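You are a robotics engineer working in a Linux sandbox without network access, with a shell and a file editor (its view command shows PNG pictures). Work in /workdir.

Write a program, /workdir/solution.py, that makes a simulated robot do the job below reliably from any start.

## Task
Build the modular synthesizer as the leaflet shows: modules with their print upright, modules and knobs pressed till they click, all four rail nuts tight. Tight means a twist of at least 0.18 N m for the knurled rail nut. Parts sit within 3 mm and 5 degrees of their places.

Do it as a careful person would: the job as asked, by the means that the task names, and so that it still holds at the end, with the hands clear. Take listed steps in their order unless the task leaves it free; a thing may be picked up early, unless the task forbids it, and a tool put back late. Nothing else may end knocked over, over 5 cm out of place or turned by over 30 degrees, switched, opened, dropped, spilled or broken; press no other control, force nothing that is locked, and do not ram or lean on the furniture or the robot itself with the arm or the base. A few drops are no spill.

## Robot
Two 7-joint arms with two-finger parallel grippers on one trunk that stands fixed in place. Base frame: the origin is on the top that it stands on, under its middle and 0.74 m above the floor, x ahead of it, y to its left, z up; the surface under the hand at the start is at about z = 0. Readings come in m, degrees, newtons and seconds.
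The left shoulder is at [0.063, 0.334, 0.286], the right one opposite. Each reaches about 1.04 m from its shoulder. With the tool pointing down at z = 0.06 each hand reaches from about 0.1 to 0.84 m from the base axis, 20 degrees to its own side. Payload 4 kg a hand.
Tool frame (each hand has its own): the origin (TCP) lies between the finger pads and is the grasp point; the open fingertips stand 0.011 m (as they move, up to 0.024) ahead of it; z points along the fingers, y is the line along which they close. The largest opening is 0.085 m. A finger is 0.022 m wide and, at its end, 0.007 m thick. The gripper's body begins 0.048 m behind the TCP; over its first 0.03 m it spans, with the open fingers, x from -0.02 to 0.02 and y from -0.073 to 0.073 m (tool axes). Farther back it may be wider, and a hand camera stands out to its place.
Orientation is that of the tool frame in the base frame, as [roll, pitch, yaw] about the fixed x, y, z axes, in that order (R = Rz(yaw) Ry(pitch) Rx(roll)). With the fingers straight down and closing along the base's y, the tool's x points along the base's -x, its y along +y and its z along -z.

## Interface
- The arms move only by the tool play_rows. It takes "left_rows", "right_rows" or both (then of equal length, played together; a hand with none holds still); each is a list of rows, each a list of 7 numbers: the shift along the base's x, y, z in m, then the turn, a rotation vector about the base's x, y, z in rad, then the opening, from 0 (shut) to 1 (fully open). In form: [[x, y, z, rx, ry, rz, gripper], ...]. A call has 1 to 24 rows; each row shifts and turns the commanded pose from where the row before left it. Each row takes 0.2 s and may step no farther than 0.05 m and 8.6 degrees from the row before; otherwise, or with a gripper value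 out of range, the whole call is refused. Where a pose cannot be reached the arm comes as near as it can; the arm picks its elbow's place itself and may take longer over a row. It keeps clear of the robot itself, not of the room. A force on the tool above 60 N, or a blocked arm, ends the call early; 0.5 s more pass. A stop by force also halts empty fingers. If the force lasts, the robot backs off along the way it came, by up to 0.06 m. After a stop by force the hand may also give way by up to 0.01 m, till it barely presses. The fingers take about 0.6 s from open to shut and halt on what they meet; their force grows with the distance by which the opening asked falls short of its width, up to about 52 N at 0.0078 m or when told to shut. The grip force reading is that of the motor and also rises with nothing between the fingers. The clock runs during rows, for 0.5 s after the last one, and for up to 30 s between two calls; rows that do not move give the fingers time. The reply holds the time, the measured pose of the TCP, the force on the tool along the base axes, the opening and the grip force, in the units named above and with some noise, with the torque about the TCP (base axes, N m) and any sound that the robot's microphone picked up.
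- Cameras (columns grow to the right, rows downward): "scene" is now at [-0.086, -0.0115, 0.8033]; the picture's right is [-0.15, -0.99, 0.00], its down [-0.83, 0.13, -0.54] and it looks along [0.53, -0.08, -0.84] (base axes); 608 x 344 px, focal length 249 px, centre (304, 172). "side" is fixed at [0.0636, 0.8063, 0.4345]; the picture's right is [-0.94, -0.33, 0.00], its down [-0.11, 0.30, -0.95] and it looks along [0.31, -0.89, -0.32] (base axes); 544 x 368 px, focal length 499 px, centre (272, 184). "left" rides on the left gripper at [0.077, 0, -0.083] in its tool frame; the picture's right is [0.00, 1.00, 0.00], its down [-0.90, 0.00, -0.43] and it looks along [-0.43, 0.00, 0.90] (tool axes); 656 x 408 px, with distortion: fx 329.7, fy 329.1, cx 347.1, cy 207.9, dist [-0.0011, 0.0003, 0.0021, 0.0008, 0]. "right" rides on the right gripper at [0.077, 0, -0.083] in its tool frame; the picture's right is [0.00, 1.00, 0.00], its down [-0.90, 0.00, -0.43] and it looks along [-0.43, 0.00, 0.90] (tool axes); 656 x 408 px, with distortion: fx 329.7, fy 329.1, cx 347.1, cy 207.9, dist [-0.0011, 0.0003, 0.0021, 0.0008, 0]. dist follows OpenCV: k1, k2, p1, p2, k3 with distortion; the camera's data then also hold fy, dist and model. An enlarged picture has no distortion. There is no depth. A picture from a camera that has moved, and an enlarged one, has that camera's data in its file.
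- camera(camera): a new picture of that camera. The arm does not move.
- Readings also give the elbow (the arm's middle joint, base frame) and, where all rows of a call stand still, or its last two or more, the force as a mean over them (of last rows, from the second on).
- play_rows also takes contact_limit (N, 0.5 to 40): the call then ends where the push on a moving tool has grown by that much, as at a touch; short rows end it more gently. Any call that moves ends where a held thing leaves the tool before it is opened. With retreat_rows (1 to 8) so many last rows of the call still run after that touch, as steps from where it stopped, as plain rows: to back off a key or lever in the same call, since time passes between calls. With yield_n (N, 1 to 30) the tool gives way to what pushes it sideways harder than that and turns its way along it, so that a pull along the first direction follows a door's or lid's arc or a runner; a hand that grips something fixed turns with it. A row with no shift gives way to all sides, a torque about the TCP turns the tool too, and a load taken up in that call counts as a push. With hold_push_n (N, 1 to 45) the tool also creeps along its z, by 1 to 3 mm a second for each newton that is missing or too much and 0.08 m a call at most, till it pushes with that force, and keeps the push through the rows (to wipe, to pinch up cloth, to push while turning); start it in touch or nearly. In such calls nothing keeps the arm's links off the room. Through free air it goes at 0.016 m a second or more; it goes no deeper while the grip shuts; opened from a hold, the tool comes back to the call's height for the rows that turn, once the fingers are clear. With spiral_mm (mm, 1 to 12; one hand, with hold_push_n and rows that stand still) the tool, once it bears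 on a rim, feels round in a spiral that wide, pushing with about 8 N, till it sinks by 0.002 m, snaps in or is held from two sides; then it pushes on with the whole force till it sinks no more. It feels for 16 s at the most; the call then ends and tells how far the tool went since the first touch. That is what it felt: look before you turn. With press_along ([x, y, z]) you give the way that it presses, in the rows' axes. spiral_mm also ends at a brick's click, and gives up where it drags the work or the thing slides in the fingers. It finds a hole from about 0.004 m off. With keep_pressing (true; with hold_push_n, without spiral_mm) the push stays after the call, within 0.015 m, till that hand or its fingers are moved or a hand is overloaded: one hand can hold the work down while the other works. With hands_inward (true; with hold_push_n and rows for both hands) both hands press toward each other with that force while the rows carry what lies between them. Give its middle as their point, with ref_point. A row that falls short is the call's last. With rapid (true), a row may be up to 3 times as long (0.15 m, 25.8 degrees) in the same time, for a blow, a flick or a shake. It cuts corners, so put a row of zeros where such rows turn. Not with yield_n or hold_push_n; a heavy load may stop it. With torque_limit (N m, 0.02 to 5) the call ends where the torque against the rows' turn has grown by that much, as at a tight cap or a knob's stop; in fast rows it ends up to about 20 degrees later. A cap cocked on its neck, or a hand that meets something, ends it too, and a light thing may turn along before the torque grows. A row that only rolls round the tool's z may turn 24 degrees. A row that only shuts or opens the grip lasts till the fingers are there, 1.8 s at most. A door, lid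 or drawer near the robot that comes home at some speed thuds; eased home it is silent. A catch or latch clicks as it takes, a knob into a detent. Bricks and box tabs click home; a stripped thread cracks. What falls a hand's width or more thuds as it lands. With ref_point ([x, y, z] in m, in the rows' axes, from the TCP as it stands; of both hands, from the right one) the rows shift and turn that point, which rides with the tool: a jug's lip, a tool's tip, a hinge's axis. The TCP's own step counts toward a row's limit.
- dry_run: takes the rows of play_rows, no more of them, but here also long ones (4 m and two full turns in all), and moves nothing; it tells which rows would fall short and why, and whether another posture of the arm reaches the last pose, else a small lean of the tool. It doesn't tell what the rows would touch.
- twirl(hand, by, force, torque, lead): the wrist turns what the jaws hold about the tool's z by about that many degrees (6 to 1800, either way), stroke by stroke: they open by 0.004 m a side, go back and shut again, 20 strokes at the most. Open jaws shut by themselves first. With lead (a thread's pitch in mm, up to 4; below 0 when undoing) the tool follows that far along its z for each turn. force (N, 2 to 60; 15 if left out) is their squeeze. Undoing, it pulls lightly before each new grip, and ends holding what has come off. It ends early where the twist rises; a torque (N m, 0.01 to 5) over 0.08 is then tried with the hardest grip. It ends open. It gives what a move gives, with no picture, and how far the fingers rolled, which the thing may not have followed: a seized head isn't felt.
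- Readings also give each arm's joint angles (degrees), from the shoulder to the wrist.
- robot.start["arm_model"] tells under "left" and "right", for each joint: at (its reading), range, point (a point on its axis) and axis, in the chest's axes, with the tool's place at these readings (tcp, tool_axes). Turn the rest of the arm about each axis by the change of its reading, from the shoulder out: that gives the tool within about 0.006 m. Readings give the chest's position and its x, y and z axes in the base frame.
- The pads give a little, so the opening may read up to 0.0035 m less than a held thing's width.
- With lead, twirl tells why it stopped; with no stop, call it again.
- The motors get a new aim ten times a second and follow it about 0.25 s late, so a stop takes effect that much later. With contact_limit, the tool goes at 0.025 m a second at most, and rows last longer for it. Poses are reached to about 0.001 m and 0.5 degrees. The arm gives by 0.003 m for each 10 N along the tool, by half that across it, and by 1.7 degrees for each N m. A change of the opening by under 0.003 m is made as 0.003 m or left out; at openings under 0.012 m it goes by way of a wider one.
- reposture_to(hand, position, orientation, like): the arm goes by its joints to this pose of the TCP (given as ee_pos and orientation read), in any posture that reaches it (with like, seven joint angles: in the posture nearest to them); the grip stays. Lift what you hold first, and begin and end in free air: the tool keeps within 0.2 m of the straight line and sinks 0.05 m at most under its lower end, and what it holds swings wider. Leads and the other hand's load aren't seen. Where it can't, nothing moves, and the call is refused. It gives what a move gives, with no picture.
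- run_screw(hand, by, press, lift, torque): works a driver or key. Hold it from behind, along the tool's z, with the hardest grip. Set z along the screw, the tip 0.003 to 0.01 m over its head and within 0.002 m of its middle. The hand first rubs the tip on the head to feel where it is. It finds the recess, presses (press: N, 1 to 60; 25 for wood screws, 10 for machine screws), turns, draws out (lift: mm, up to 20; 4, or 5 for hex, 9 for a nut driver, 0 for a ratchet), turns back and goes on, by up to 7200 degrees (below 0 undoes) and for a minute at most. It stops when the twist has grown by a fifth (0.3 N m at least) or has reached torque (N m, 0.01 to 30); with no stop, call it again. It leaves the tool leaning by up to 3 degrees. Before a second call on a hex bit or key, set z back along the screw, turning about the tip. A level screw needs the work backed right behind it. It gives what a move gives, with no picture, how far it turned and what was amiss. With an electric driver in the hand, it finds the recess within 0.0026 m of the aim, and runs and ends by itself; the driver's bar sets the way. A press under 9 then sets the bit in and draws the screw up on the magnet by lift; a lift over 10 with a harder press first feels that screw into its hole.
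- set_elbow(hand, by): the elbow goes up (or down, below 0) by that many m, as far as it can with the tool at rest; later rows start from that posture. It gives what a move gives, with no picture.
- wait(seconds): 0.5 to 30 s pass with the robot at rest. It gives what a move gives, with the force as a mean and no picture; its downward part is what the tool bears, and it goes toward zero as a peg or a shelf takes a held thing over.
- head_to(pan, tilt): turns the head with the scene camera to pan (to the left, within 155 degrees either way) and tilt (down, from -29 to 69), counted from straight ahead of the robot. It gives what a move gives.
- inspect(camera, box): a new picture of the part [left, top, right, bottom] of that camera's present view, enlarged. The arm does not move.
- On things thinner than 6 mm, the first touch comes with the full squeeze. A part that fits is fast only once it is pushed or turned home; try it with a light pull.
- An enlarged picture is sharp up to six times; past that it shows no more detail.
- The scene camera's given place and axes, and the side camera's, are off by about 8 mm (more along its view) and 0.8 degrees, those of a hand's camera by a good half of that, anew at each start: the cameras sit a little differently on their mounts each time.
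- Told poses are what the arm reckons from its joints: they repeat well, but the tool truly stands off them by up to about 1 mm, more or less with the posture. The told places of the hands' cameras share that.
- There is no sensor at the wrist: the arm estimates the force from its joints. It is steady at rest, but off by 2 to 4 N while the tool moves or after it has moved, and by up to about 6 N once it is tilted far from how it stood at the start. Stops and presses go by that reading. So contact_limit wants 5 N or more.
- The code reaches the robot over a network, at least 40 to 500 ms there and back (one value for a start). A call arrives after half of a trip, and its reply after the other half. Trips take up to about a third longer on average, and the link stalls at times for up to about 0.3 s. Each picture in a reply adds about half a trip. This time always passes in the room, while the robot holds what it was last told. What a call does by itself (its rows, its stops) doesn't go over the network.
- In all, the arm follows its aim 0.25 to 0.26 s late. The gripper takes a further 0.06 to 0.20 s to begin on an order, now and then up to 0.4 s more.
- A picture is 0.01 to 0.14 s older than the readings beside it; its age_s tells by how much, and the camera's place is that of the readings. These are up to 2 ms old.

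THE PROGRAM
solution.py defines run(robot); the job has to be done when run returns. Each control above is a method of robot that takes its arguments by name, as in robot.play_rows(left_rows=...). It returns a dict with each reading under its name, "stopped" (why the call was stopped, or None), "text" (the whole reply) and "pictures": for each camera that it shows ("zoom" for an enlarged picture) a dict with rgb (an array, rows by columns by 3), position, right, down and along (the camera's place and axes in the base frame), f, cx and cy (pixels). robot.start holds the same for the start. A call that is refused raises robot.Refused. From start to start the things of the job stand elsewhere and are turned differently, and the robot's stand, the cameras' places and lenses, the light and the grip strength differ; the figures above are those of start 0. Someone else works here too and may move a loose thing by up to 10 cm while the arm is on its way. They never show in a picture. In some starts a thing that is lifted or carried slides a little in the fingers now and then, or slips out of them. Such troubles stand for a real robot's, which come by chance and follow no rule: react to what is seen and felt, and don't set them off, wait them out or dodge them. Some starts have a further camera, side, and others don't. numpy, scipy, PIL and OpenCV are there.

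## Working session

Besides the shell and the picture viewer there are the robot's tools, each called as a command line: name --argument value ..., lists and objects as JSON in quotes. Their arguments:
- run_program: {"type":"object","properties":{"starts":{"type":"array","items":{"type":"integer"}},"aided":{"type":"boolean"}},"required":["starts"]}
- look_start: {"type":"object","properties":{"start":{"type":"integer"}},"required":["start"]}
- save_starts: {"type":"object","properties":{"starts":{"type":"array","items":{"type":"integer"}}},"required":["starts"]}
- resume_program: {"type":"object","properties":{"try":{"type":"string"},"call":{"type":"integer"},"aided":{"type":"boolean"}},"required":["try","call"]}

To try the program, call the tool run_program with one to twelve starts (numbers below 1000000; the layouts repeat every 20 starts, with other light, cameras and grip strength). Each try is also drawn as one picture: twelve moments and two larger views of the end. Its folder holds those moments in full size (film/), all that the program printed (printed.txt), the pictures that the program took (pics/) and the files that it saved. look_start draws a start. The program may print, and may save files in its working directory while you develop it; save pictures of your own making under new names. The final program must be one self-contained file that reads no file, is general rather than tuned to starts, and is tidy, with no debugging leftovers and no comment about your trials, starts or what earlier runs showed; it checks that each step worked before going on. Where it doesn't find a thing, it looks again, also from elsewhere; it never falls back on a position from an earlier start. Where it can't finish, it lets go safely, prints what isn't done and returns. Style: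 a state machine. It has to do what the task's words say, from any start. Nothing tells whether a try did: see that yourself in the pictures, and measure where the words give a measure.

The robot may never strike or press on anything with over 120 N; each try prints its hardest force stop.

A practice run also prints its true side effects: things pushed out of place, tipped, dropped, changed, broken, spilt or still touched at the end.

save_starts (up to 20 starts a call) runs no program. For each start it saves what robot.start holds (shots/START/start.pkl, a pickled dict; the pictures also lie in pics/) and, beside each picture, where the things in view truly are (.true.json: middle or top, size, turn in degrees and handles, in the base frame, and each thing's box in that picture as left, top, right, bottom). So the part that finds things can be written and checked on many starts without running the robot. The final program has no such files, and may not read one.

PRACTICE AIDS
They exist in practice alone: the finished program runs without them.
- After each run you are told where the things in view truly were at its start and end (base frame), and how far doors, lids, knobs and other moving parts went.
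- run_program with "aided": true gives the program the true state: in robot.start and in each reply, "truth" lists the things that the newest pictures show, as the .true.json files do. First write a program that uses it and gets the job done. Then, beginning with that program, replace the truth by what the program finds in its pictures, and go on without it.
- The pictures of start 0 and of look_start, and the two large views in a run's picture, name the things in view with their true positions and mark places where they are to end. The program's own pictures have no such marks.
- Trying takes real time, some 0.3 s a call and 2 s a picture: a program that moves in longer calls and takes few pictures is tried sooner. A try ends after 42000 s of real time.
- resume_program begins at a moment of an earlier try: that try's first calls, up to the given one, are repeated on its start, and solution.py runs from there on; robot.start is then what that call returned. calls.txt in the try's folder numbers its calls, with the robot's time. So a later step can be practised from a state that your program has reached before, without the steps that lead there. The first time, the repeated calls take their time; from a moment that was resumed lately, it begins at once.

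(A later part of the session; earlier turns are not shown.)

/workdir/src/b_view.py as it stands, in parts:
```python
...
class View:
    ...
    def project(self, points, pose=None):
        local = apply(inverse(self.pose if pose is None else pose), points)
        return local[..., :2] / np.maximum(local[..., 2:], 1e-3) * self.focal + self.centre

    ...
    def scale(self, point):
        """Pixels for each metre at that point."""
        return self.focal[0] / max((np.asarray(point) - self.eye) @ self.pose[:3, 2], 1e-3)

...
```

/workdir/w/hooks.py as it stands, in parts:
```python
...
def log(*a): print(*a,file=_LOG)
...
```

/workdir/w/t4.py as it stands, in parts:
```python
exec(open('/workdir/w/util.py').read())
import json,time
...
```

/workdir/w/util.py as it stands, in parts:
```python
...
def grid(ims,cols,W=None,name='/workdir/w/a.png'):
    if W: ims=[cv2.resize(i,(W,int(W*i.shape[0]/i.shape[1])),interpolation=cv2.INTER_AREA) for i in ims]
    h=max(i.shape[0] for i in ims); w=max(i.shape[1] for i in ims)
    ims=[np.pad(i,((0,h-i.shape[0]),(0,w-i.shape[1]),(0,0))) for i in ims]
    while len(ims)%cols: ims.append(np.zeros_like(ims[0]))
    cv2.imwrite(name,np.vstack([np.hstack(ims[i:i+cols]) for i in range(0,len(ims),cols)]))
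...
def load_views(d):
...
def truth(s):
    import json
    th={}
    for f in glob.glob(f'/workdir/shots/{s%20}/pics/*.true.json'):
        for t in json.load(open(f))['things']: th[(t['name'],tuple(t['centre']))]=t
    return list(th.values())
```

run_program --starts '[21,22,23,24,25,26,28,29,30,32]' --aided true

```text
start 21: the program ran to its end; ended at 130 s after 76 calls; force stops 0; side effects: none; picture: runs/012_start21/film.png
truly, at the start (base frame, m): module case middle [0.35, -0.1, 0.046], turned -90.0 degrees; clamp rail middle [0.475, -0.1, 0.017], turned -91.0 degrees; clamp rail middle [0.519, -0.136, 0.017], turned 92.0 degrees; oscillator module middle [0.485, 0.145, 0.035], turned -90.0 degrees; wobbler module middle [0.27, 0.285, 0.035], turned -161.0 degrees; filter module middle [0.425, 0.339, 0.035], turned 83.0 degrees; envelope module middle [0.485, -0.335, 0.035], turned -90.0 degrees; output module middle [0.32, 0.135, 0.035], turned -90.0 degrees; knurled rail nut middle [0.462, -0.527, 0.019], turned -102.0 degrees; knurled rail nut middle [0.509, -0.565, 0.013], turned 4.0 degrees; knurled rail nut middle [0.568, -0.429, 0.019], turned -165.0 degrees; knurled rail nut middle [0.507, -0.448, 0.019], turned -153.0 degrees; module knob middle [0.394, -0.37, 0.02], turned -147.0 degrees; module knob middle [0.239, -0.347, 0.02], turned -113.0 degrees; module knob middle [0.19, -0.448, 0.009], turned -109.0 degrees; module knob middle [0.329, -0.323, 0.02], turned -115.0 degrees
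truly, at the end (base frame, m): module case middle [0.35, -0.1, 0.046], turned -90.0 degrees; clamp rail middle [0.475, -0.1, 0.017], turned -91.0 degrees; clamp rail middle [0.519, -0.136, 0.017], turned 92.0 degrees; oscillator module middle [0.485, 0.145, 0.035], turned -90.0 degrees; wobbler module middle [0.27, 0.285, 0.035], turned -161.0 degrees; filter module middle [0.425, 0.339, 0.035], turned 83.0 degrees; envelope module middle [0.485, -0.335, 0.035], turned -90.0 degrees; output module middle [0.32, 0.135, 0.035], turned -90.0 degrees; knurled rail nut middle [0.462, -0.527, 0.019], turned -102.0 degrees; knurled rail nut middle [0.509, -0.565, 0.013], turned 4.0 degrees; knurled rail nut middle [0.568, -0.429, 0.019], turned -165.0 degrees; knurled rail nut middle [0.507, -0.448, 0.019], turned -153.0 degrees; module knob middle [0.394, -0.37, 0.02], turned -147.0 degrees; module knob middle [0.239, -0.347, 0.02], turned -113.0 degrees; module knob middle [0.19, -0.448, 0.009], turned -109.0 degrees; module knob middle [0.329, -0.323, 0.02], turned -115.0 degrees

start 22: the program ran to its end; ended at 133 s after 83 calls; force stops 0; side effects: none; picture: runs/012_start22/film.png
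truly, at the start (base frame, m): module case middle [0.35, -0.15, 0.046], turned -90.0 degrees; clamp rail middle [0.475, -0.15, 0.017], turned -91.0 degrees; clamp rail middle [0.525, -0.15, 0.017], turned -89.0 degrees; oscillator module middle [0.485, 0.095, 0.035], turned -90.0 degrees; wobbler module middle [0.352, 0.221, 0.035], turned 148.0 degrees; filter module middle [0.517, 0.285, 0.035], turned 62.0 degrees; envelope module middle [0.485, -0.385, 0.035], turned -90.0 degrees; output module middle [0.32, 0.085, 0.035], turned -90.0 degrees; knurled rail nut middle [0.599, -0.541, 0.009], turned 69.0 degrees; knurled rail nut middle [0.51, -0.567, 0.019], turned -33.0 degrees; knurled rail nut middle [0.475, -0.468, 0.019], turned 80.0 degrees; knurled rail nut middle [0.549, -0.455, 0.019], turned 84.0 degrees; module knob middle [0.245, -0.479, 0.02], turned -128.0 degrees; module knob middle [0.203, -0.563, 0.009], turned 87.0 degrees; module knob middle [0.216, -0.418, 0.009], turned -155.0 degrees; module knob middle [0.335, -0.43, 0.02], turned -99.0 degrees
truly, at the end (base frame, m): module case middle [0.35, -0.15, 0.046], turned -90.0 degrees; clamp rail middle [0.475, -0.15, 0.017], turned -91.0 degrees; clamp rail middle [0.525, -0.15, 0.017], turned -89.0 degrees; oscillator module middle [0.485, 0.095, 0.035], turned -90.0 degrees; wobbler module middle [0.352, 0.221, 0.035], turned 148.0 degrees; filter module middle [0.517, 0.285, 0.035], turned 62.0 degrees; envelope module middle [0.485, -0.385, 0.035], turned -90.0 degrees; output module middle [0.32, 0.085, 0.035], turned -90.0 degrees; knurled rail nut middle [0.599, -0.541, 0.009], turned 69.0 degrees; knurled rail nut middle [0.51, -0.567, 0.019], turned -33.0 degrees; knurled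 rail nut middle [0.475, -0.468, 0.019], turned 80.0 degrees; knurled rail nut middle [0.549, -0.455, 0.019], turned 84.0 degrees; module knob middle [0.245, -0.479, 0.02], turned -128.0 degrees; module knob middle [0.203, -0.563, 0.009], turned 87.0 degrees; module knob middle [0.216, -0.418, 0.009], turned -155.0 degrees; module knob middle [0.335, -0.43, 0.02], turned -99.0 degrees

start 23: the program ran to its end; ended at 136 s after 83 calls; force stops 0; side effects: none; picture: runs/012_start23/film.png
truly, at the start (base frame, m): module case middle [0.35, 0.15, 0.046], turned -90.0 degrees; clamp rail middle [0.475, 0.15, 0.017], turned -91.0 degrees; clamp rail middle [0.525, 0.15, 0.017], turned -89.0 degrees; oscillator module middle [0.515, 0.411, 0.035], turned -95.0 degrees; wobbler module middle [0.234, 0.49, 0.035], turned -55.0 degrees; filter module middle [0.428, 0.593, 0.035], turned 104.0 degrees; envelope module middle [0.485, -0.085, 0.035], turned -90.0 degrees; output module middle [0.32, 0.385, 0.035], turned -90.0 degrees; knurled rail nut middle [0.501, -0.309, 0.01], turned 115.0 degrees; knurled rail nut middle [0.557, -0.277, 0.019], turned -44.0 degrees; knurled rail nut middle [0.582, -0.128, 0.019], turned 142.0 degrees; knurled rail nut middle [0.525, -0.15, 0.019], turned -109.0 degrees; module knob middle [0.245, -0.162, 0.02], turned -7.0 degrees; module knob middle [0.2, -0.157, 0.009], turned -76.0 degrees; module knob middle [0.366, -0.102, 0.02], turned -122.0 degrees; module knob middle [0.208, -0.097, 0.009], turned 134.0 degrees
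truly, at the end (base frame, m): module case middle [0.35, 0.15, 0.046], turned -90.0 degrees; clamp rail middle [0.475, 0.15, 0.017], turned -91.0 degrees; clamp rail middle [0.525, 0.15, 0.017], turned -89.0 degrees; oscillator module middle [0.515, 0.411, 0.035], turned -95.0 degrees; wobbler module middle [0.234, 0.49, 0.035], turned -55.0 degrees; filter module middle [0.428, 0.593, 0.035], turned 104.0 degrees; envelope module middle [0.485, -0.085, 0.035], turned -90.0 degrees; output module middle [0.32, 0.385, 0.035], turned -90.0 degrees; knurled rail nut middle [0.501, -0.309, 0.01], turned 115.0 degrees; knurled rail nut middle [0.557, -0.277, 0.019], turned -44.0 degrees; knurled rail nut middle [0.582, -0.128, 0.019], turned 142.0 degrees; knurled rail nut middle [0.525, -0.15, 0.019], turned -109.0 degrees; module knob middle [0.245, -0.162, 0.02], turned -7.0 degrees; module knob middle [0.2, -0.157, 0.009], turned -76.0 degrees; module knob middle [0.366, -0.102, 0.02], turned -122.0 degrees; module knob middle [0.208, -0.097, 0.009], turned 134.0 degrees

start 24: the program ran to its end; ended at 142 s after 75 calls; force stops 0; side effects: none; picture: runs/012_start24/film.png
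truly, at the start (base frame, m): module case middle [0.35, -0.05, 0.046], turned -90.0 degrees; clamp rail middle [0.475, -0.05, 0.017], turned -91.0 degrees; clamp rail middle [0.525, -0.05, 0.017], turned -89.0 degrees; oscillator module middle [0.493, 0.241, 0.035], turned 74.0 degrees; wobbler module middle [0.219, 0.282, 0.033], turned 104.0 degrees; filter module middle [0.443, 0.374, 0.035], turned 64.0 degrees; envelope module middle [0.485, -0.285, 0.035], turned -90.0 degrees; output module middle [0.32, 0.185, 0.035], turned -90.0 degrees; knurled rail nut middle [0.459, -0.478, 0.019], turned -12.0 degrees; knurled rail nut middle [0.495, -0.36, 0.019], turned 94.0 degrees; knurled rail nut middle [0.569, -0.351, 0.019], turned -94.0 degrees; knurled rail nut middle [0.58, -0.461, 0.019], turned -174.0 degrees; module knob middle [0.195, -0.368, 0.009], turned 12.0 degrees; module knob middle [0.363, -0.511, 0.009], turned -26.0 degrees; module knob middle [0.25, -0.485, 0.02], turned 67.0 degrees; module knob middle [0.389, -0.328, 0.02], turned -29.0 degrees
truly, at the end (base frame, m): module case middle [0.35, -0.05, 0.046], turned -90.0 degrees; clamp rail middle [0.475, -0.05, 0.017], turned -91.0 degrees; clamp rail middle [0.525, -0.05, 0.017], turned -89.0 degrees; oscillator module middle [0.493, 0.241, 0.035], turned 74.0 degrees; wobbler module middle [0.219, 0.282, 0.033], turned 104.0 degrees; filter module middle [0.443, 0.374, 0.035], turned 64.0 degrees; envelope module middle [0.485, -0.285, 0.035], turned -90.0 degrees; output module middle [0.32, 0.185, 0.035], turned -90.0 degrees; knurled rail nut middle [0.459, -0.478, 0.019], turned -12.0 degrees; knurled rail nut middle [0.495, -0.36, 0.019], turned 94.0 degrees; knurled rail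 nut middle [0.569, -0.351, 0.019], turned -94.0 degrees; knurled rail nut middle [0.58, -0.461, 0.019], turned -174.0 degrees; module knob middle [0.195, -0.368, 0.009], turned 12.0 degrees; module knob middle [0.363, -0.511, 0.009], turned -26.0 degrees; module knob middle [0.25, -0.485, 0.02], turned 67.0 degrees; module knob middle [0.389, -0.328, 0.02], turned -29.0 degrees

start 25: the program ran to its end; ended at 127 s after 83 calls; force stops 0; side effects: none; picture: runs/012_start25/film.png
truly, at the start (base frame, m): module case middle [0.35, -0.15, 0.046], turned -90.0 degrees; clamp rail middle [0.475, -0.15, 0.017], turned -91.0 degrees; clamp rail middle [0.525, -0.15, 0.017], turned -89.0 degrees; oscillator module middle [0.485, 0.095, 0.035], turned -90.0 degrees; wobbler module middle [0.32, 0.255, 0.035], turned -44.0 degrees; filter module middle [0.502, 0.253, 0.035], turned -12.0 degrees; envelope module middle [0.43, -0.557, 0.035], turned -11.0 degrees; output module middle [0.32, 0.085, 0.035], turned -90.0 degrees; knurled rail nut middle [0.571, -0.5, 0.019], turned -78.0 degrees; knurled rail nut middle [0.512, -0.61, 0.011], turned 180.0 degrees; knurled rail nut middle [0.521, -0.499, 0.019], turned 100.0 degrees; knurled rail nut middle [0.58, -0.557, 0.019], turned 12.0 degrees; module knob middle [0.212, -0.589, 0.009], turned 69.0 degrees; module knob middle [0.322, -0.614, 0.009], turned 180.0 degrees; module knob middle [0.197, -0.539, 0.009], turned -57.0 degrees; module knob middle [0.306, -0.362, 0.02], turned -85.0 degrees
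truly, at the end (base frame, m): module case middle [0.35, -0.15, 0.046], turned -90.0 degrees; clamp rail middle [0.475, -0.15, 0.017], turned -91.0 degrees; clamp rail middle [0.525, -0.15, 0.017], turned -89.0 degrees; oscillator module middle [0.485, 0.095, 0.035], turned -90.0 degrees; wobbler module middle [0.32, 0.255, 0.035], turned -44.0 degrees; filter module middle [0.502, 0.253, 0.035], turned -12.0 degrees; envelope module middle [0.43, -0.557, 0.035], turned -11.0 degrees; output module middle [0.32, 0.085, 0.035], turned -90.0 degrees; knurled rail nut middle [0.571, -0.5, 0.019], turned -78.0 degrees; knurled rail nut middle [0.512, -0.61, 0.011], turned 180.0 degrees; knurled rail nut middle [0.521, -0.499, 0.019], turned 100.0 degrees; knurled rail nut middle [0.58, -0.557, 0.019], turned 12.0 degrees; module knob middle [0.212, -0.589, 0.009], turned 69.0 degrees; module knob middle [0.322, -0.614, 0.009], turned 180.0 degrees; module knob middle [0.197, -0.539, 0.009], turned -57.0 degrees; module knob middle [0.306, -0.362, 0.02], turned -85.0 degrees

start 26: the program ran to its end; ended at 112 s after 76 calls; force stops 0; side effects: none; picture: runs/012_start26/film.png
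truly, at the start (base frame, m): module case middle [0.35, -0.25, 0.046], turned -90.0 degrees; clamp rail middle [0.475, -0.25, 0.017], turned -91.0 degrees; clamp rail middle [0.525, -0.25, 0.017], turned -89.0 degrees; oscillator module middle [0.485, -0.005, 0.035], turned -90.0 degrees; wobbler module middle [0.332, 0.105, 0.035], turned 147.0 degrees; filter module middle [0.49, 0.134, 0.035], turned 3.0 degrees; envelope module middle [0.485, -0.485, 0.035], turned -90.0 degrees; output module middle [0.32, -0.015, 0.035], turned -90.0 degrees; knurled rail nut middle [0.487, -0.612, 0.019], turned -87.0 degrees; knurled rail nut middle [0.436, -0.65, 0.019], turned 102.0 degrees; knurled rail nut middle [0.58, -0.58, 0.019], turned -134.0 degrees; knurled rail nut middle [0.528, -0.66, 0.019], turned -26.0 degrees; module knob middle [0.266, -0.721, 0.009], turned 12.0 degrees; module knob middle [0.342, -0.606, 0.02], turned -55.0 degrees; module knob middle [0.236, -0.593, 0.02], turned -14.0 degrees; module knob middle [0.384, -0.567, 0.02], turned 74.0 degrees
truly, at the end (base frame, m): module case middle [0.35, -0.25, 0.046], turned -90.0 degrees; clamp rail middle [0.475, -0.25, 0.017], turned -91.0 degrees; clamp rail middle [0.525, -0.25, 0.017], turned -89.0 degrees; oscillator module middle [0.485, -0.005, 0.035], turned -90.0 degrees; wobbler module middle [0.332, 0.105, 0.035], turned 147.0 degrees; filter module middle [0.49, 0.134, 0.035], turned 3.0 degrees; envelope module middle [0.485, -0.485, 0.035], turned -90.0 degrees; output module middle [0.32, -0.015, 0.035], turned -90.0 degrees; knurled rail nut middle [0.487, -0.612, 0.019], turned -87.0 degrees; knurled rail nut middle [0.436, -0.65, 0.019], turned 102.0 degrees; knurled rail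 nut middle [0.58, -0.58, 0.019], turned -134.0 degrees; knurled rail nut middle [0.528, -0.66, 0.019], turned -26.0 degrees; module knob middle [0.266, -0.721, 0.009], turned 12.0 degrees; module knob middle [0.342, -0.606, 0.02], turned -55.0 degrees; module knob middle [0.236, -0.593, 0.02], turned -14.0 degrees; module knob middle [0.384, -0.567, 0.02], turned 74.0 degrees

start 28: the program ran to its end; ended at 121 s after 75 calls; force stops 0; side effects: none; picture: runs/012_start28/film.png
truly, at the start (base frame, m): module case middle [0.3, 0.0, 0.046], turned -90.0 degrees; clamp rail middle [0.425, 0.0, 0.017], turned -91.0 degrees; clamp rail middle [0.475, 0.0, 0.017], turned -89.0 degrees; oscillator module middle [0.455, 0.234, 0.035], turned -41.0 degrees; wobbler module middle [0.231, 0.325, 0.035], turned 64.0 degrees; filter module middle [0.437, 0.421, 0.035], turned 58.0 degrees; envelope module middle [0.51, -0.256, 0.035], turned -173.0 degrees; output module middle [0.27, 0.235, 0.035], turned -90.0 degrees; knurled rail nut middle [0.391, -0.37, 0.019], turned 90.0 degrees; knurled rail nut middle [0.464, -0.424, 0.019], turned -162.0 degrees; knurled rail nut middle [0.438, -0.245, 0.019], turned -25.0 degrees; knurled rail nut middle [0.429, -0.313, 0.019], turned -148.0 degrees; module knob middle [0.271, -0.261, 0.02], turned -32.0 degrees; module knob middle [0.366, -0.48, 0.009], turned -8.0 degrees; module knob middle [0.364, -0.42, 0.02], turned 99.0 degrees; module knob middle [0.186, -0.423, 0.02], turned 131.0 degrees
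truly, at the end (base frame, m): module case middle [0.3, 0.0, 0.046], turned -90.0 degrees; clamp rail middle [0.425, 0.0, 0.017], turned -91.0 degrees; clamp rail middle [0.475, 0.0, 0.017], turned -89.0 degrees; oscillator module middle [0.455, 0.234, 0.035], turned -41.0 degrees; wobbler module middle [0.231, 0.325, 0.035], turned 64.0 degrees; filter module middle [0.437, 0.421, 0.035], turned 58.0 degrees; envelope module middle [0.51, -0.256, 0.035], turned -173.0 degrees; output module middle [0.27, 0.235, 0.035], turned -90.0 degrees; knurled rail nut middle [0.391, -0.37, 0.019], turned 90.0 degrees; knurled rail nut middle [0.464, -0.424, 0.019], turned -162.0 degrees; knurled rail nut middle [0.438, -0.245, 0.019], turned -25.0 degrees; knurled rail nut middle [0.429, -0.313, 0.019], turned -148.0 degrees; module knob middle [0.271, -0.261, 0.02], turned -32.0 degrees; module knob middle [0.366, -0.48, 0.009], turned -8.0 degrees; module knob middle [0.364, -0.42, 0.02], turned 99.0 degrees; module knob middle [0.186, -0.423, 0.02], turned 131.0 degrees

start 29: the program ran to its end; ended at 124 s after 84 calls; force stops 0; side effects: none; picture: runs/012_start29/film.png
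truly, at the start (base frame, m): module case middle [0.36, -0.225, 0.046], turned -89.0 degrees; clamp rail middle [0.475, -0.25, 0.017], turned -91.0 degrees; clamp rail middle [0.525, -0.25, 0.017], turned -89.0 degrees; oscillator module middle [0.485, -0.005, 0.035], turned -90.0 degrees; wobbler module middle [0.288, 0.084, 0.035], turned 46.0 degrees; filter module middle [0.457, 0.161, 0.035], turned -63.0 degrees; envelope module middle [0.519, -0.581, 0.035], turned 174.0 degrees; output module middle [0.32, -0.015, 0.035], turned -90.0 degrees; knurled rail nut middle [0.605, -0.612, 0.013], turned 89.0 degrees; knurled rail nut middle [0.501, -0.691, 0.019], turned -179.0 degrees; knurled rail nut middle [0.551, -0.713, 0.013], turned -177.0 degrees; knurled rail nut middle [0.45, -0.685, 0.019], turned -128.0 degrees; module knob middle [0.329, -0.506, 0.02], turned -93.0 degrees; module knob middle [0.281, -0.62, 0.02], turned -33.0 degrees; module knob middle [0.395, -0.643, 0.02], turned 171.0 degrees; module knob middle [0.211, -0.441, 0.009], turned 20.0 degrees
truly, at the end (base frame, m): module case middle [0.36, -0.225, 0.046], turned -89.0 degrees; clamp rail middle [0.475, -0.25, 0.017], turned -91.0 degrees; clamp rail middle [0.525, -0.25, 0.017], turned -89.0 degrees; oscillator module middle [0.485, -0.005, 0.035], turned -90.0 degrees; wobbler module middle [0.288, 0.084, 0.035], turned 46.0 degrees; filter module middle [0.457, 0.161, 0.035], turned -63.0 degrees; envelope module middle [0.519, -0.581, 0.035], turned 174.0 degrees; output module middle [0.32, -0.015, 0.035], turned -90.0 degrees; knurled rail nut middle [0.605, -0.612, 0.013], turned 89.0 degrees; knurled rail nut middle [0.501, -0.691, 0.019], turned -179.0 degrees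; knurled rail nut middle [0.45, -0.685, 0.019], turned -128.0 degrees; module knob middle [0.329, -0.506, 0.02], turned -93.0 degrees; module knob middle [0.281, -0.62, 0.02], turned -33.0 degrees; module knob middle [0.395, -0.643, 0.02], turned 171.0 degrees; module knob middle [0.211, -0.441, 0.009], turned 20.0 degrees; module knob middle [0.483, -0.435, 0.02], turned -154.0 degrees

start 30: the program ran to its end; ended at 118 s after 76 calls; force stops 0; side effects: none; picture: runs/012_start30/film.png
truly, at the start (base frame, m): module case middle [0.304, 0.113, 0.046], turned 86.0 degrees; clamp rail middle [0.425, 0.1, 0.017], turned -91.0 degrees; clamp rail middle [0.475, 0.1, 0.017], turned -89.0 degrees; oscillator module middle [0.419, 0.381, 0.035], turned -157.0 degrees; wobbler module middle [0.196, 0.437, 0.035], turned -41.0 degrees; filter module middle [0.451, 0.499, 0.035], turned -88.0 degrees; envelope module middle [0.435, -0.135, 0.035], turned -90.0 degrees; output module middle [0.27, 0.335, 0.035], turned -90.0 degrees; knurled rail nut middle [0.484, -0.216, 0.019], turned -60.0 degrees; knurled rail nut middle [0.426, -0.243, 0.019], turned -20.0 degrees; knurled rail nut middle [0.552, -0.264, 0.013], turned -90.0 degrees; knurled rail nut middle [0.535, -0.185, 0.019], turned 64.0 degrees; module knob middle [0.295, -0.183, 0.02], turned -157.0 degrees; module knob middle [0.156, -0.16, 0.009], turned -117.0 degrees; module knob middle [0.315, -0.241, 0.02], turned 86.0 degrees; module knob middle [0.28, -0.292, 0.02], turned 152.0 degrees
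truly, at the end (base frame, m): module case middle [0.304, 0.113, 0.046], turned 86.0 degrees; clamp rail middle [0.425, 0.1, 0.017], turned -91.0 degrees; clamp rail middle [0.475, 0.1, 0.017], turned -89.0 degrees; oscillator module middle [0.419, 0.381, 0.035], turned -157.0 degrees; wobbler module middle [0.196, 0.437, 0.035], turned -41.0 degrees; filter module middle [0.451, 0.499, 0.035], turned -88.0 degrees; envelope module middle [0.435, -0.135, 0.035], turned -90.0 degrees; output module middle [0.27, 0.335, 0.035], turned -90.0 degrees; knurled rail nut middle [0.484, -0.216, 0.019], turned -60.0 degrees; knurled rail nut middle [0.426, -0.243, 0.019], turned -20.0 degrees; knurled rail nut middle [0.552, -0.264, 0.013], turned -90.0 degrees; knurled rail nut middle [0.535, -0.185, 0.019], turned 64.0 degrees; module knob middle [0.295, -0.183, 0.02], turned -157.0 degrees; module knob middle [0.156, -0.16, 0.009], turned -117.0 degrees; module knob middle [0.315, -0.241, 0.02], turned 86.0 degrees; module knob middle [0.28, -0.292, 0.02], turned 152.0 degrees

start 32: the program ran to its end; ended at 156 s after 81 calls; force stops 0; side effects: none; picture: runs/012_start32/film.png
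truly, at the start (base frame, m): module case middle [0.35, -0.15, 0.046], turned -90.0 degrees; clamp rail middle [0.475, -0.15, 0.017], turned -91.0 degrees; clamp rail middle [0.525, -0.15, 0.017], turned -89.0 degrees; oscillator module middle [0.485, 0.095, 0.035], turned -90.0 degrees; wobbler module middle [0.299, 0.204, 0.035], turned -55.0 degrees; filter module middle [0.513, 0.217, 0.035], turned -112.0 degrees; envelope module middle [0.597, -0.415, 0.034], turned 83.0 degrees; output module middle [0.32, 0.085, 0.035], turned -90.0 degrees; knurled rail nut middle [0.575, -0.327, 0.019], turned -162.0 degrees; knurled rail nut middle [0.476, -0.583, 0.019], turned 139.0 degrees; knurled rail nut middle [0.466, -0.447, 0.019], turned 9.0 degrees; knurled rail nut middle [0.603, -0.559, 0.013], turned -87.0 degrees; module knob middle [0.34, -0.427, 0.02], turned 68.0 degrees; module knob middle [0.246, -0.58, 0.02], turned -133.0 degrees; module knob middle [0.201, -0.531, 0.009], turned -69.0 degrees; module knob middle [0.232, -0.387, 0.02], turned -67.0 degrees
truly, at the end (base frame, m): module case middle [0.35, -0.15, 0.046], turned -90.0 degrees; clamp rail middle [0.475, -0.15, 0.017], turned -91.0 degrees; clamp rail middle [0.525, -0.15, 0.017], turned -89.0 degrees; oscillator module middle [0.485, 0.095, 0.035], turned -90.0 degrees; wobbler module middle [0.299, 0.204, 0.035], turned -55.0 degrees; filter module middle [0.513, 0.217, 0.035], turned -112.0 degrees; envelope module middle [0.597, -0.415, 0.034], turned 83.0 degrees; output module middle [0.32, 0.085, 0.035], turned -90.0 degrees; knurled rail nut middle [0.575, -0.327, 0.019], turned -162.0 degrees; knurled rail nut middle [0.476, -0.583, 0.019], turned 139.0 degrees; knurled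 rail nut middle [0.466, -0.447, 0.019], turned 9.0 degrees; knurled rail nut middle [0.603, -0.559, 0.013], turned -87.0 degrees; module knob middle [0.34, -0.427, 0.02], turned 68.0 degrees; module knob middle [0.246, -0.58, 0.02], turned -133.0 degrees; module knob middle [0.201, -0.531, 0.009], turned -69.0 degrees; module knob middle [0.232, -0.387, 0.02], turned -67.0 degrees
```

```bash
cd /workdir; ls runs; grep -h "^right case\|^left case\|^no " runs/012*/log.txt
```

```text
002_start0
003_start0
004_start0
005_start0
005_start3
006_start0
007_start0
008_start0
009_start0
010_start0
011_start0
012_start21
012_start22
012_start23
012_start24
012_start25
012_start26
012_start28
012_start29
012_start30
012_start32
right case [350.08 -99.86  11.  ] -89.96 mount [ 0.65 -0.05 -6.89] [-0.11 -0.01  0.14]
left case [347.36 -99.9   11.  ] -90.07 mount [ -2.65   0.09 -12.49] [ 0.5  -0.09  0.35]
right case [ 349.8  -150.38   11.  ] -90.04 mount [-0.3  -2.03  9.29] [-0.07 -0.04 -0.14]
left case [ 350.12 -149.79   11.  ] -90.03 mount [-0.09  1.16 10.37] [ 0.43  0.23 -0.43]
right case [350.25 150.39  11.  ] -90.0 mount [1.97 4.61 5.1 ] [-0.    0.29  0.44]
left case [350.51 149.68  11.  ] -89.97 mount [-0.9   0.44 -1.32] [ 0.21 -0.06  0.09]
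right case [349.7  -50.02  11.  ] -90.12 mount [-1.68 -4.64 -2.86] [0.35 0.38 0.66]
left case [349.65 -49.22  11.  ] -89.93 mount [-2.22 -0.32 -4.89] [-0.04 -0.13  0.49]
right case [ 350.64 -150.12   11.  ] -89.99 mount [-2.12  3.76 -4.36] [-0.22  0.08 -0.47]
left case [ 350.26 -150.31   11.  ] -89.98 mount [-0.17  2.26  2.57] [-0.31  0.3   0.2 ]
right case [ 350.34 -250.44   11.  ] -90.0 mount [ 0.48  3.67 -4.19] [0.05 0.   0.27]
left case [ 351.13 -250.89   11.  ] -90.04 mount [ 1.4   1.53 -3.33] [ 0.42 -0.17  0.46]
right case [299.81  -0.46  11.  ] -90.04 mount [-1.38 -4.19  4.43] [0.2  0.19 0.6 ]
left case [299.6   0.   11. ] -90.03 mount [ 4.06  0.54 -1.79] [ 0.07 -0.23 -0.14]
right case [ 359.16 -224.79   11.  ] -89.29 mount [-2.42  4.07 -1.61] [ 0.11  0.29 -0.12]
left case [ 360.26 -225.28   11.  ] -89.18 mount [ 3.5   3.53 -7.52] [ 0.3  -0.09  0.48]
right case [304.03 112.02  11.  ] 86.25 mount [ 2.5   3.31 -2.45] [ 0.51  0.2  -0.3 ]
left case [303.   113.29  11.  ] 86.47 mount [ -0.34   0.05 -10.69] [ 0.38 -0.28 -0.12]
right case [ 350.5  -149.92   11.  ] -89.94 mount [-0.99 -1.74 -6.17] [-0.21  0.27 -0.34]
left case [ 349.93 -149.86   11.  ] -90.09 mount [-0.52 -2.57 -7.3 ] [ 0.04 -0.15 -0.66]
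```

```bash
cd /workdir; grep -v "^closeup" runs/012_start21/log.txt | tail -12; cat > w/s1.py <<'EOF'
exec(open('/workdir/w/util.py').read())
ims=[]
for d in sorted(glob.glob('runs/012_*')):
    V=[v for v in load_views(d).values() if v.tag=='survey']
    for v in V[int(sys.argv[1]):int(sys.argv[2])]:
        im=(v.rgb[:,:,::-1]*255).astype(np.uint8).copy(); cv2.putText(im,d[-2:]+' %d'%v.n,(4,20),0,.7,(0,255,255),2); ims.append(im)
grid(ims,4,490)
EOF
python3 w/s1.py 1 3
```

```text
   fit 15 calibrate [349.6 -99.7 10.6] yaw -89.82 tilt 0.11 share 1.00 doubt 0.11
   fit 18 calibrate [350.1 -99.4 11.2] yaw -89.84 tilt 0.23 share 1.00 doubt 0.11
   fit 21 calibrate [350.3 -99.9 10.6] yaw -89.90 tilt 0.17 share 0.98 doubt 0.12
right case [350.08 -99.86  11.  ] -89.96 mount [ 0.65 -0.05 -6.89] [-0.11 -0.01  0.14]
   fit 51 sight_empty_case [342.0 -108.1 7.9] yaw 90.26 tilt 1.76 share 0.69 doubt 0.50
   fit 51 sight_empty_case [338.4 -102.6 1.7] yaw -89.82 tilt 0.95 share 1.00 doubt 0.27
   fit 54 calibrate [343.2 -94.8 11.0] yaw -89.72 tilt 0.42 share 0.96 doubt 0.11
   fit 57 calibrate [347.2 -99.8 10.8] yaw -89.82 tilt 0.24 share 0.98 doubt 0.12
   fit 60 calibrate [349.2 -99.4 11.2] yaw -90.05 tilt 0.31 share 1.00 doubt 0.11
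   fit 63 calibrate [346.2 -100.4 11.7] yaw -89.98 tilt 0.31 share 1.00 doubt 0.11
   fit 66 calibrate [346.9 -100.7 11.3] yaw -90.18 tilt 0.15 share 0.98 doubt 0.11
left case [347.36 -99.9   11.  ] -90.07 mount [ -2.65   0.09 -12.49] [ 0.5  -0.09  0.35]
```

View /workdir/w/a.png

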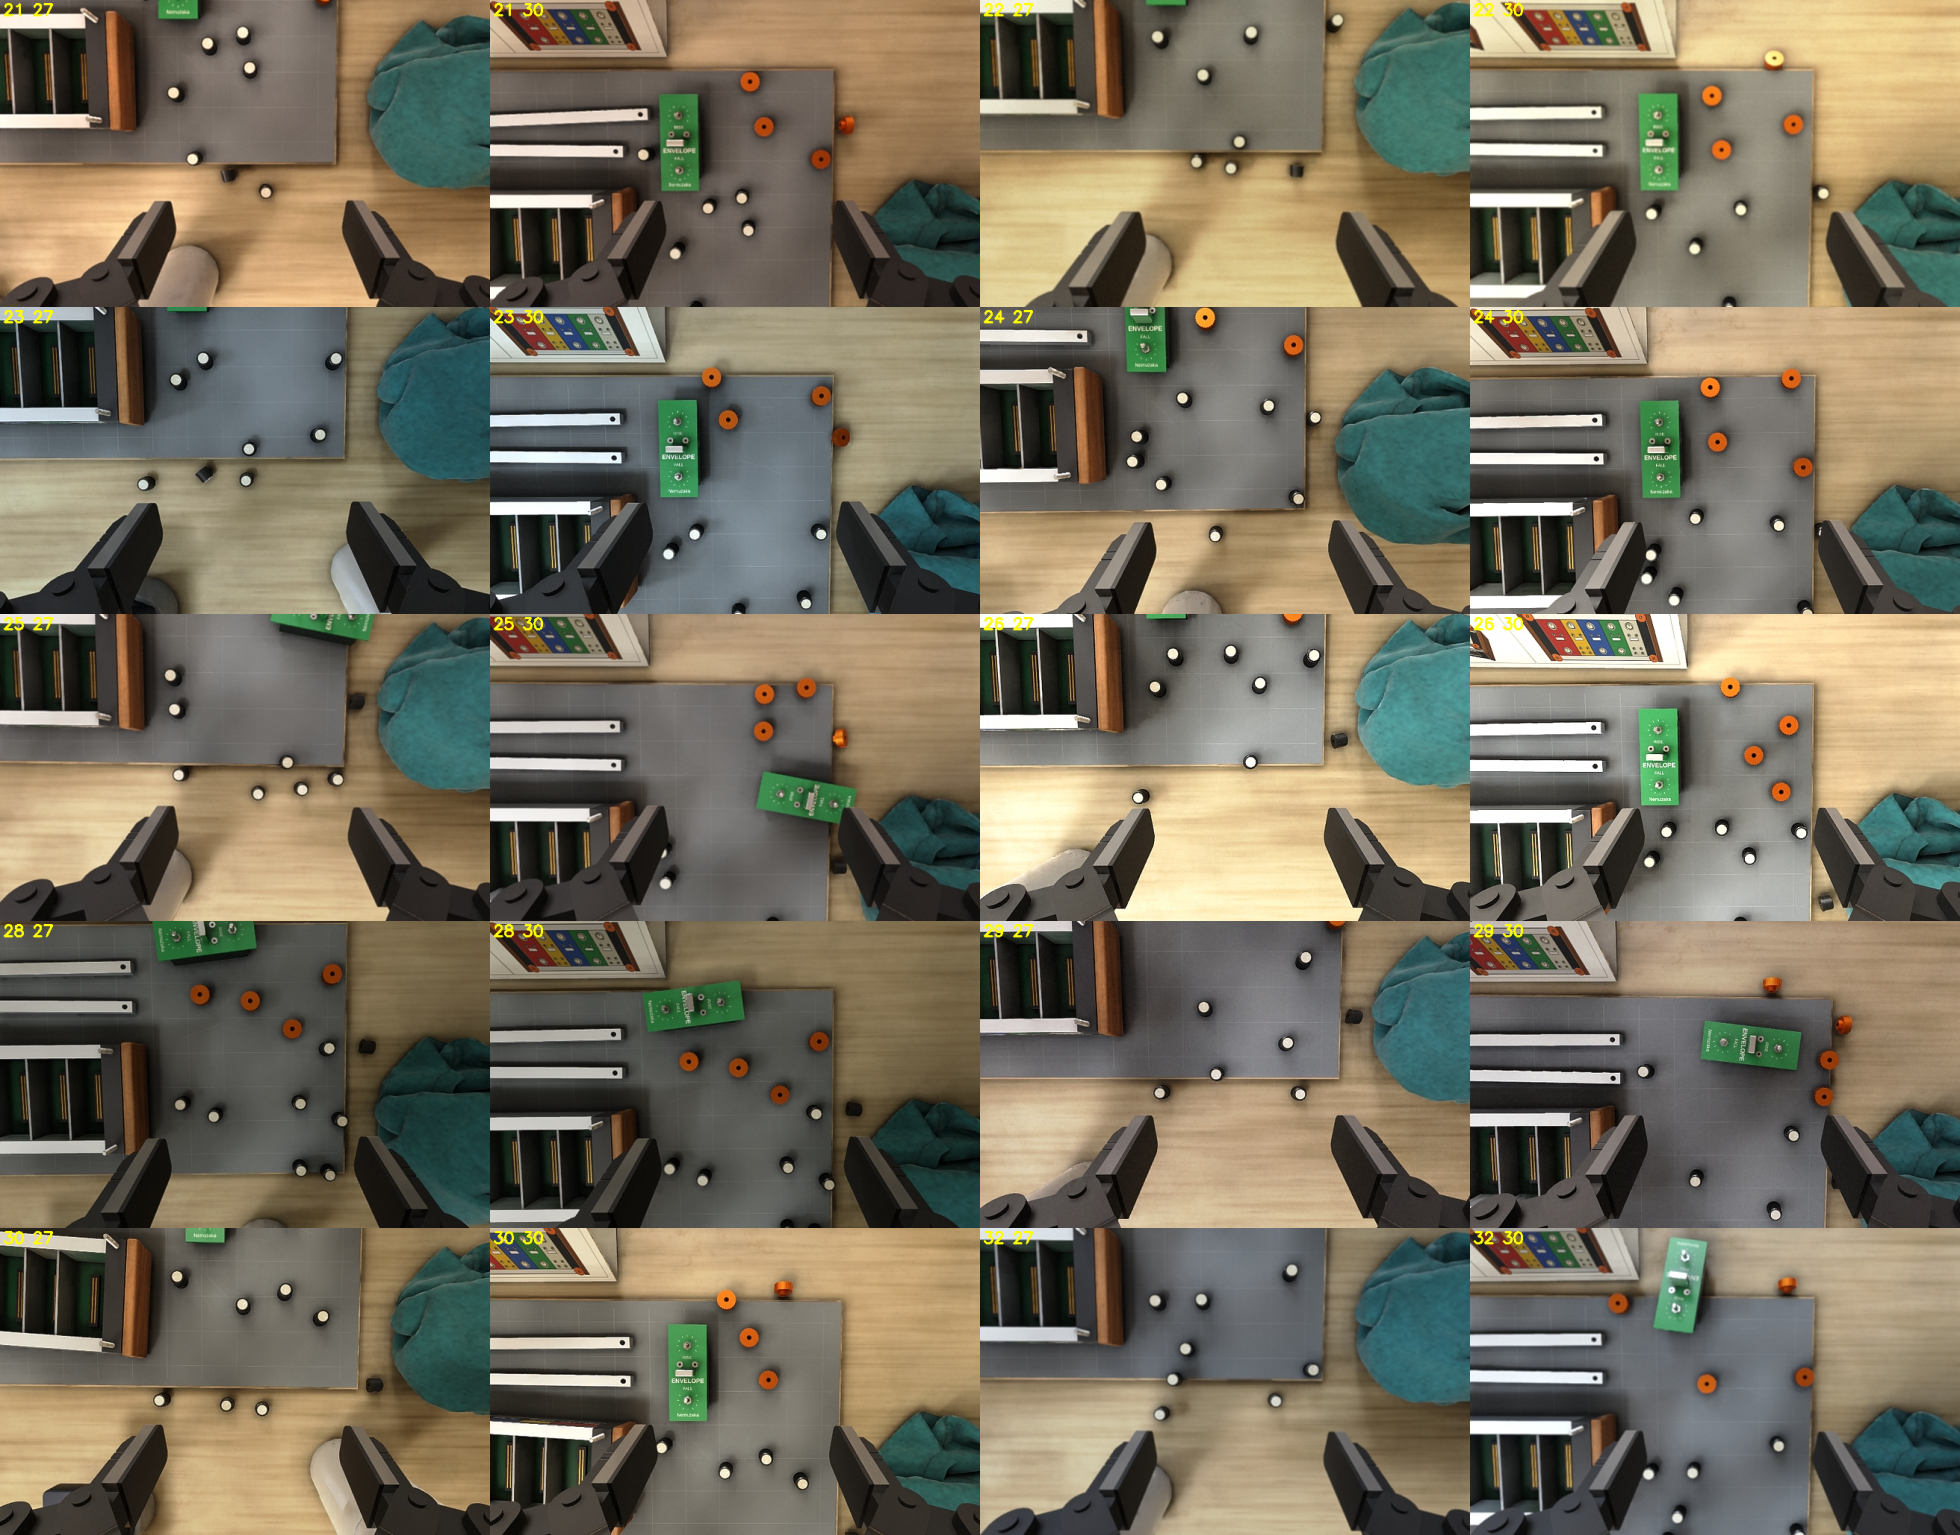

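```bash
cd /workdir; sed -i 's/grid(ims,4,490)/grid(ims,5,380)/' w/s1.py; python3 w/s1.py 3 5; cp w/a.png w/b.png; cat > w/s2.py <<'EOF'
exec(open('/workdir/w/util.py').read())
ims=[]
for d in sorted(glob.glob('runs/012_*')):
    for v in load_views(d).values():
        if v.tag=='closeup' and v.focal[0]>1000:
            im=(v.rgb[:,124:-124,::-1]*255).astype(np.uint8).copy(); cv2.putText(im,d[-2:]+' %d'%v.n,(4,30),0,1.1,(0,255,255),2); ims.append(im)
print(len(ims)); grid(ims,9,210)
EOF
python3 w/s2.py
```

```text
2
```

View /workdir/w/b.png

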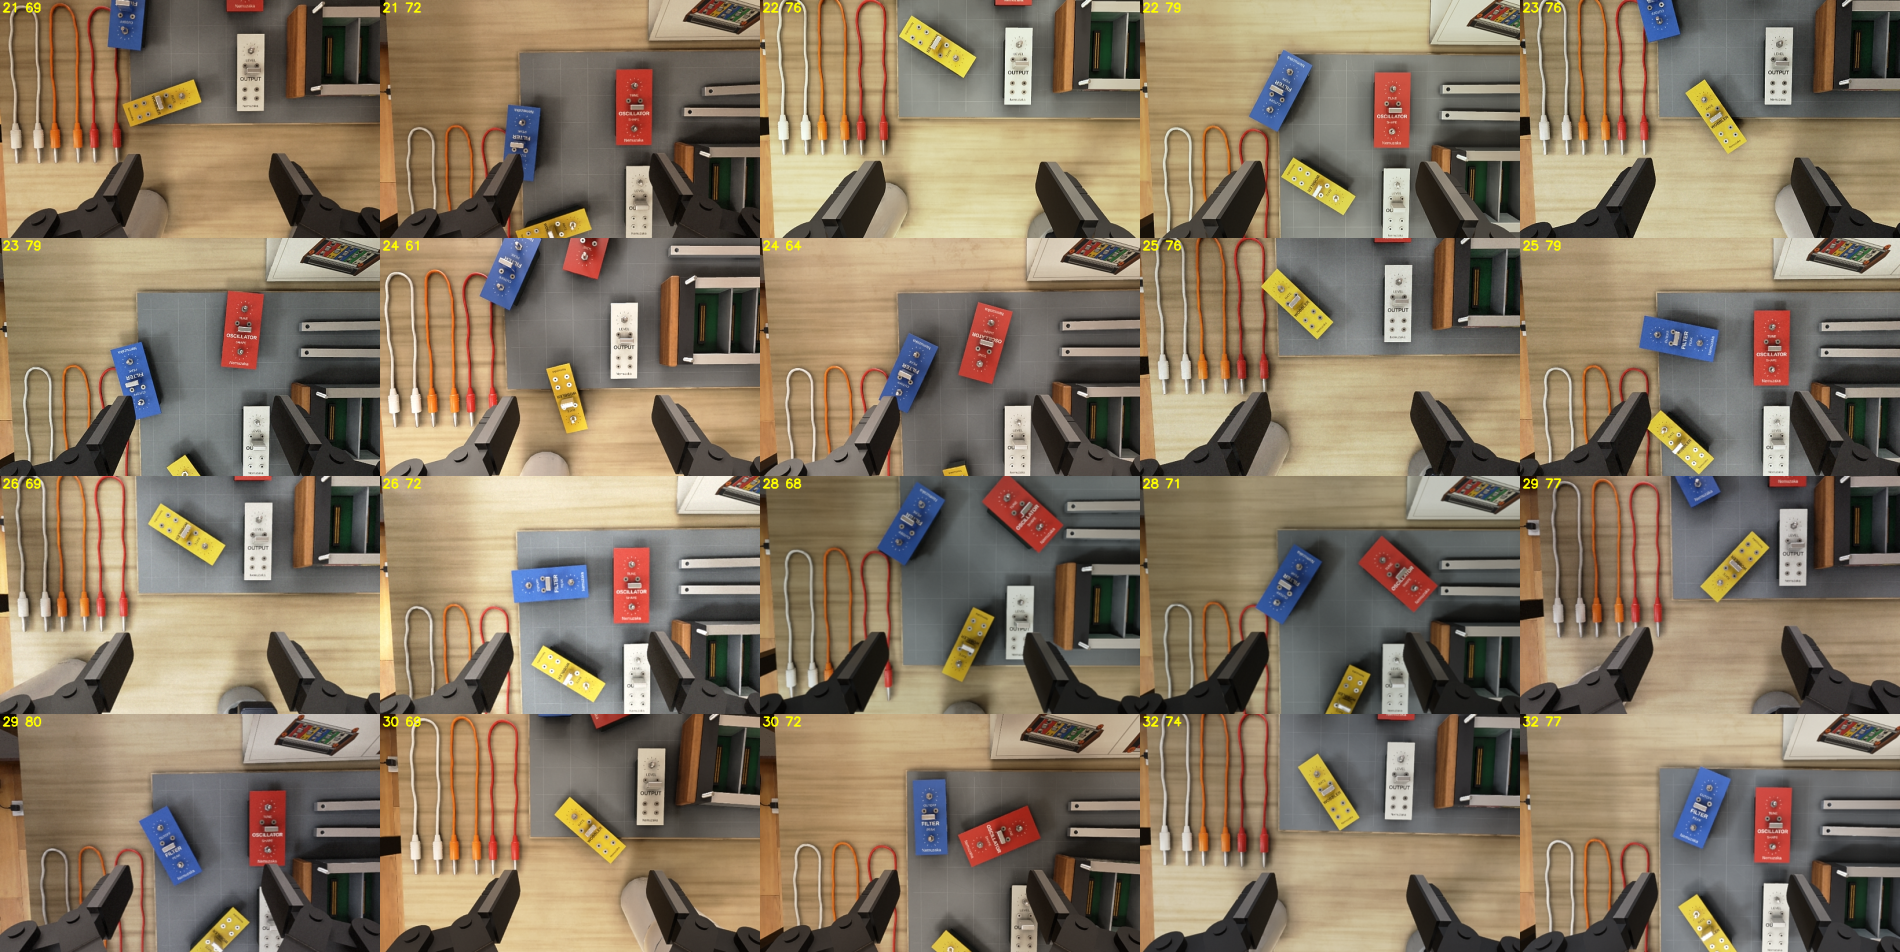

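View /workdir/w/a.png

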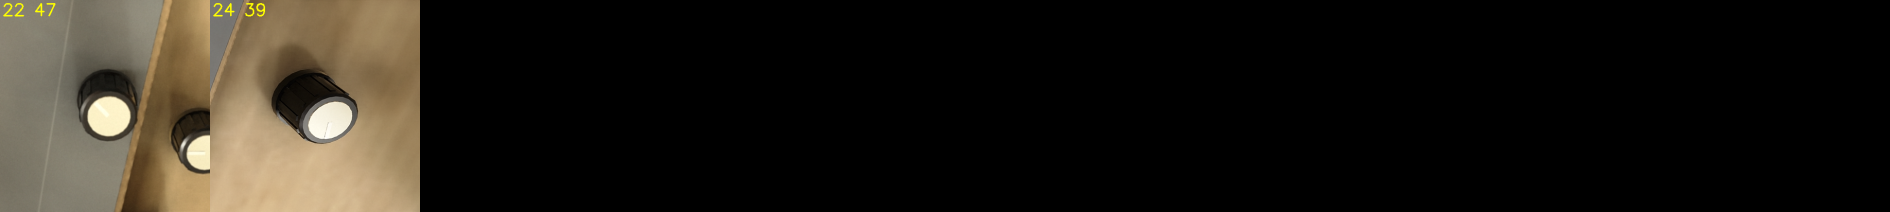

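```bash
cd /workdir; cat >> w/util.py <<'EOF'
import re
def closeups(pattern='runs/012_*'):
    out=[]
    for d in sorted(glob.glob(pattern)):
        V=load_views(d); s=int(d.split('start')[1]); T=truth(s)
        for l in open(d+'/log.txt'):
            if l.startswith('closeup'):
                n=int(l.split()[1]); P=eval(l[l.index('['):])
                t=min(T,key=lambda t:np.linalg.norm(np.subtract(t['centre'],P)))
                out.append((s,V[n],t))
    return out
def bgr(v): return np.ascontiguousarray((v.rgb[:,:,::-1]*255).astype(np.uint8))
EOF
cat > w/s2.py <<'EOF'
exec(open('/workdir/w/util.py').read())
ims=[]
for s,v,t in closeups():
    if t['size'][1]<.05:
        u=v.project(np.array(t['centre'])); r=0.027*v.scale(t['centre'])
        im=cv2.resize(cv2.getRectSubPix(bgr(v),(int(2*r),int(2*r)),tuple(map(float,u))),(200,200),interpolation=cv2.INTER_CUBIC)
        cv2.putText(im,'%d %d t%d'%(s,v.n,t['tilt']),(4,16),0,.55,(0,255,255),1); ims.append(im)
print(len(ims)); grid(ims,9)
EOF
python3 w/s2.py
```

```text
46
```

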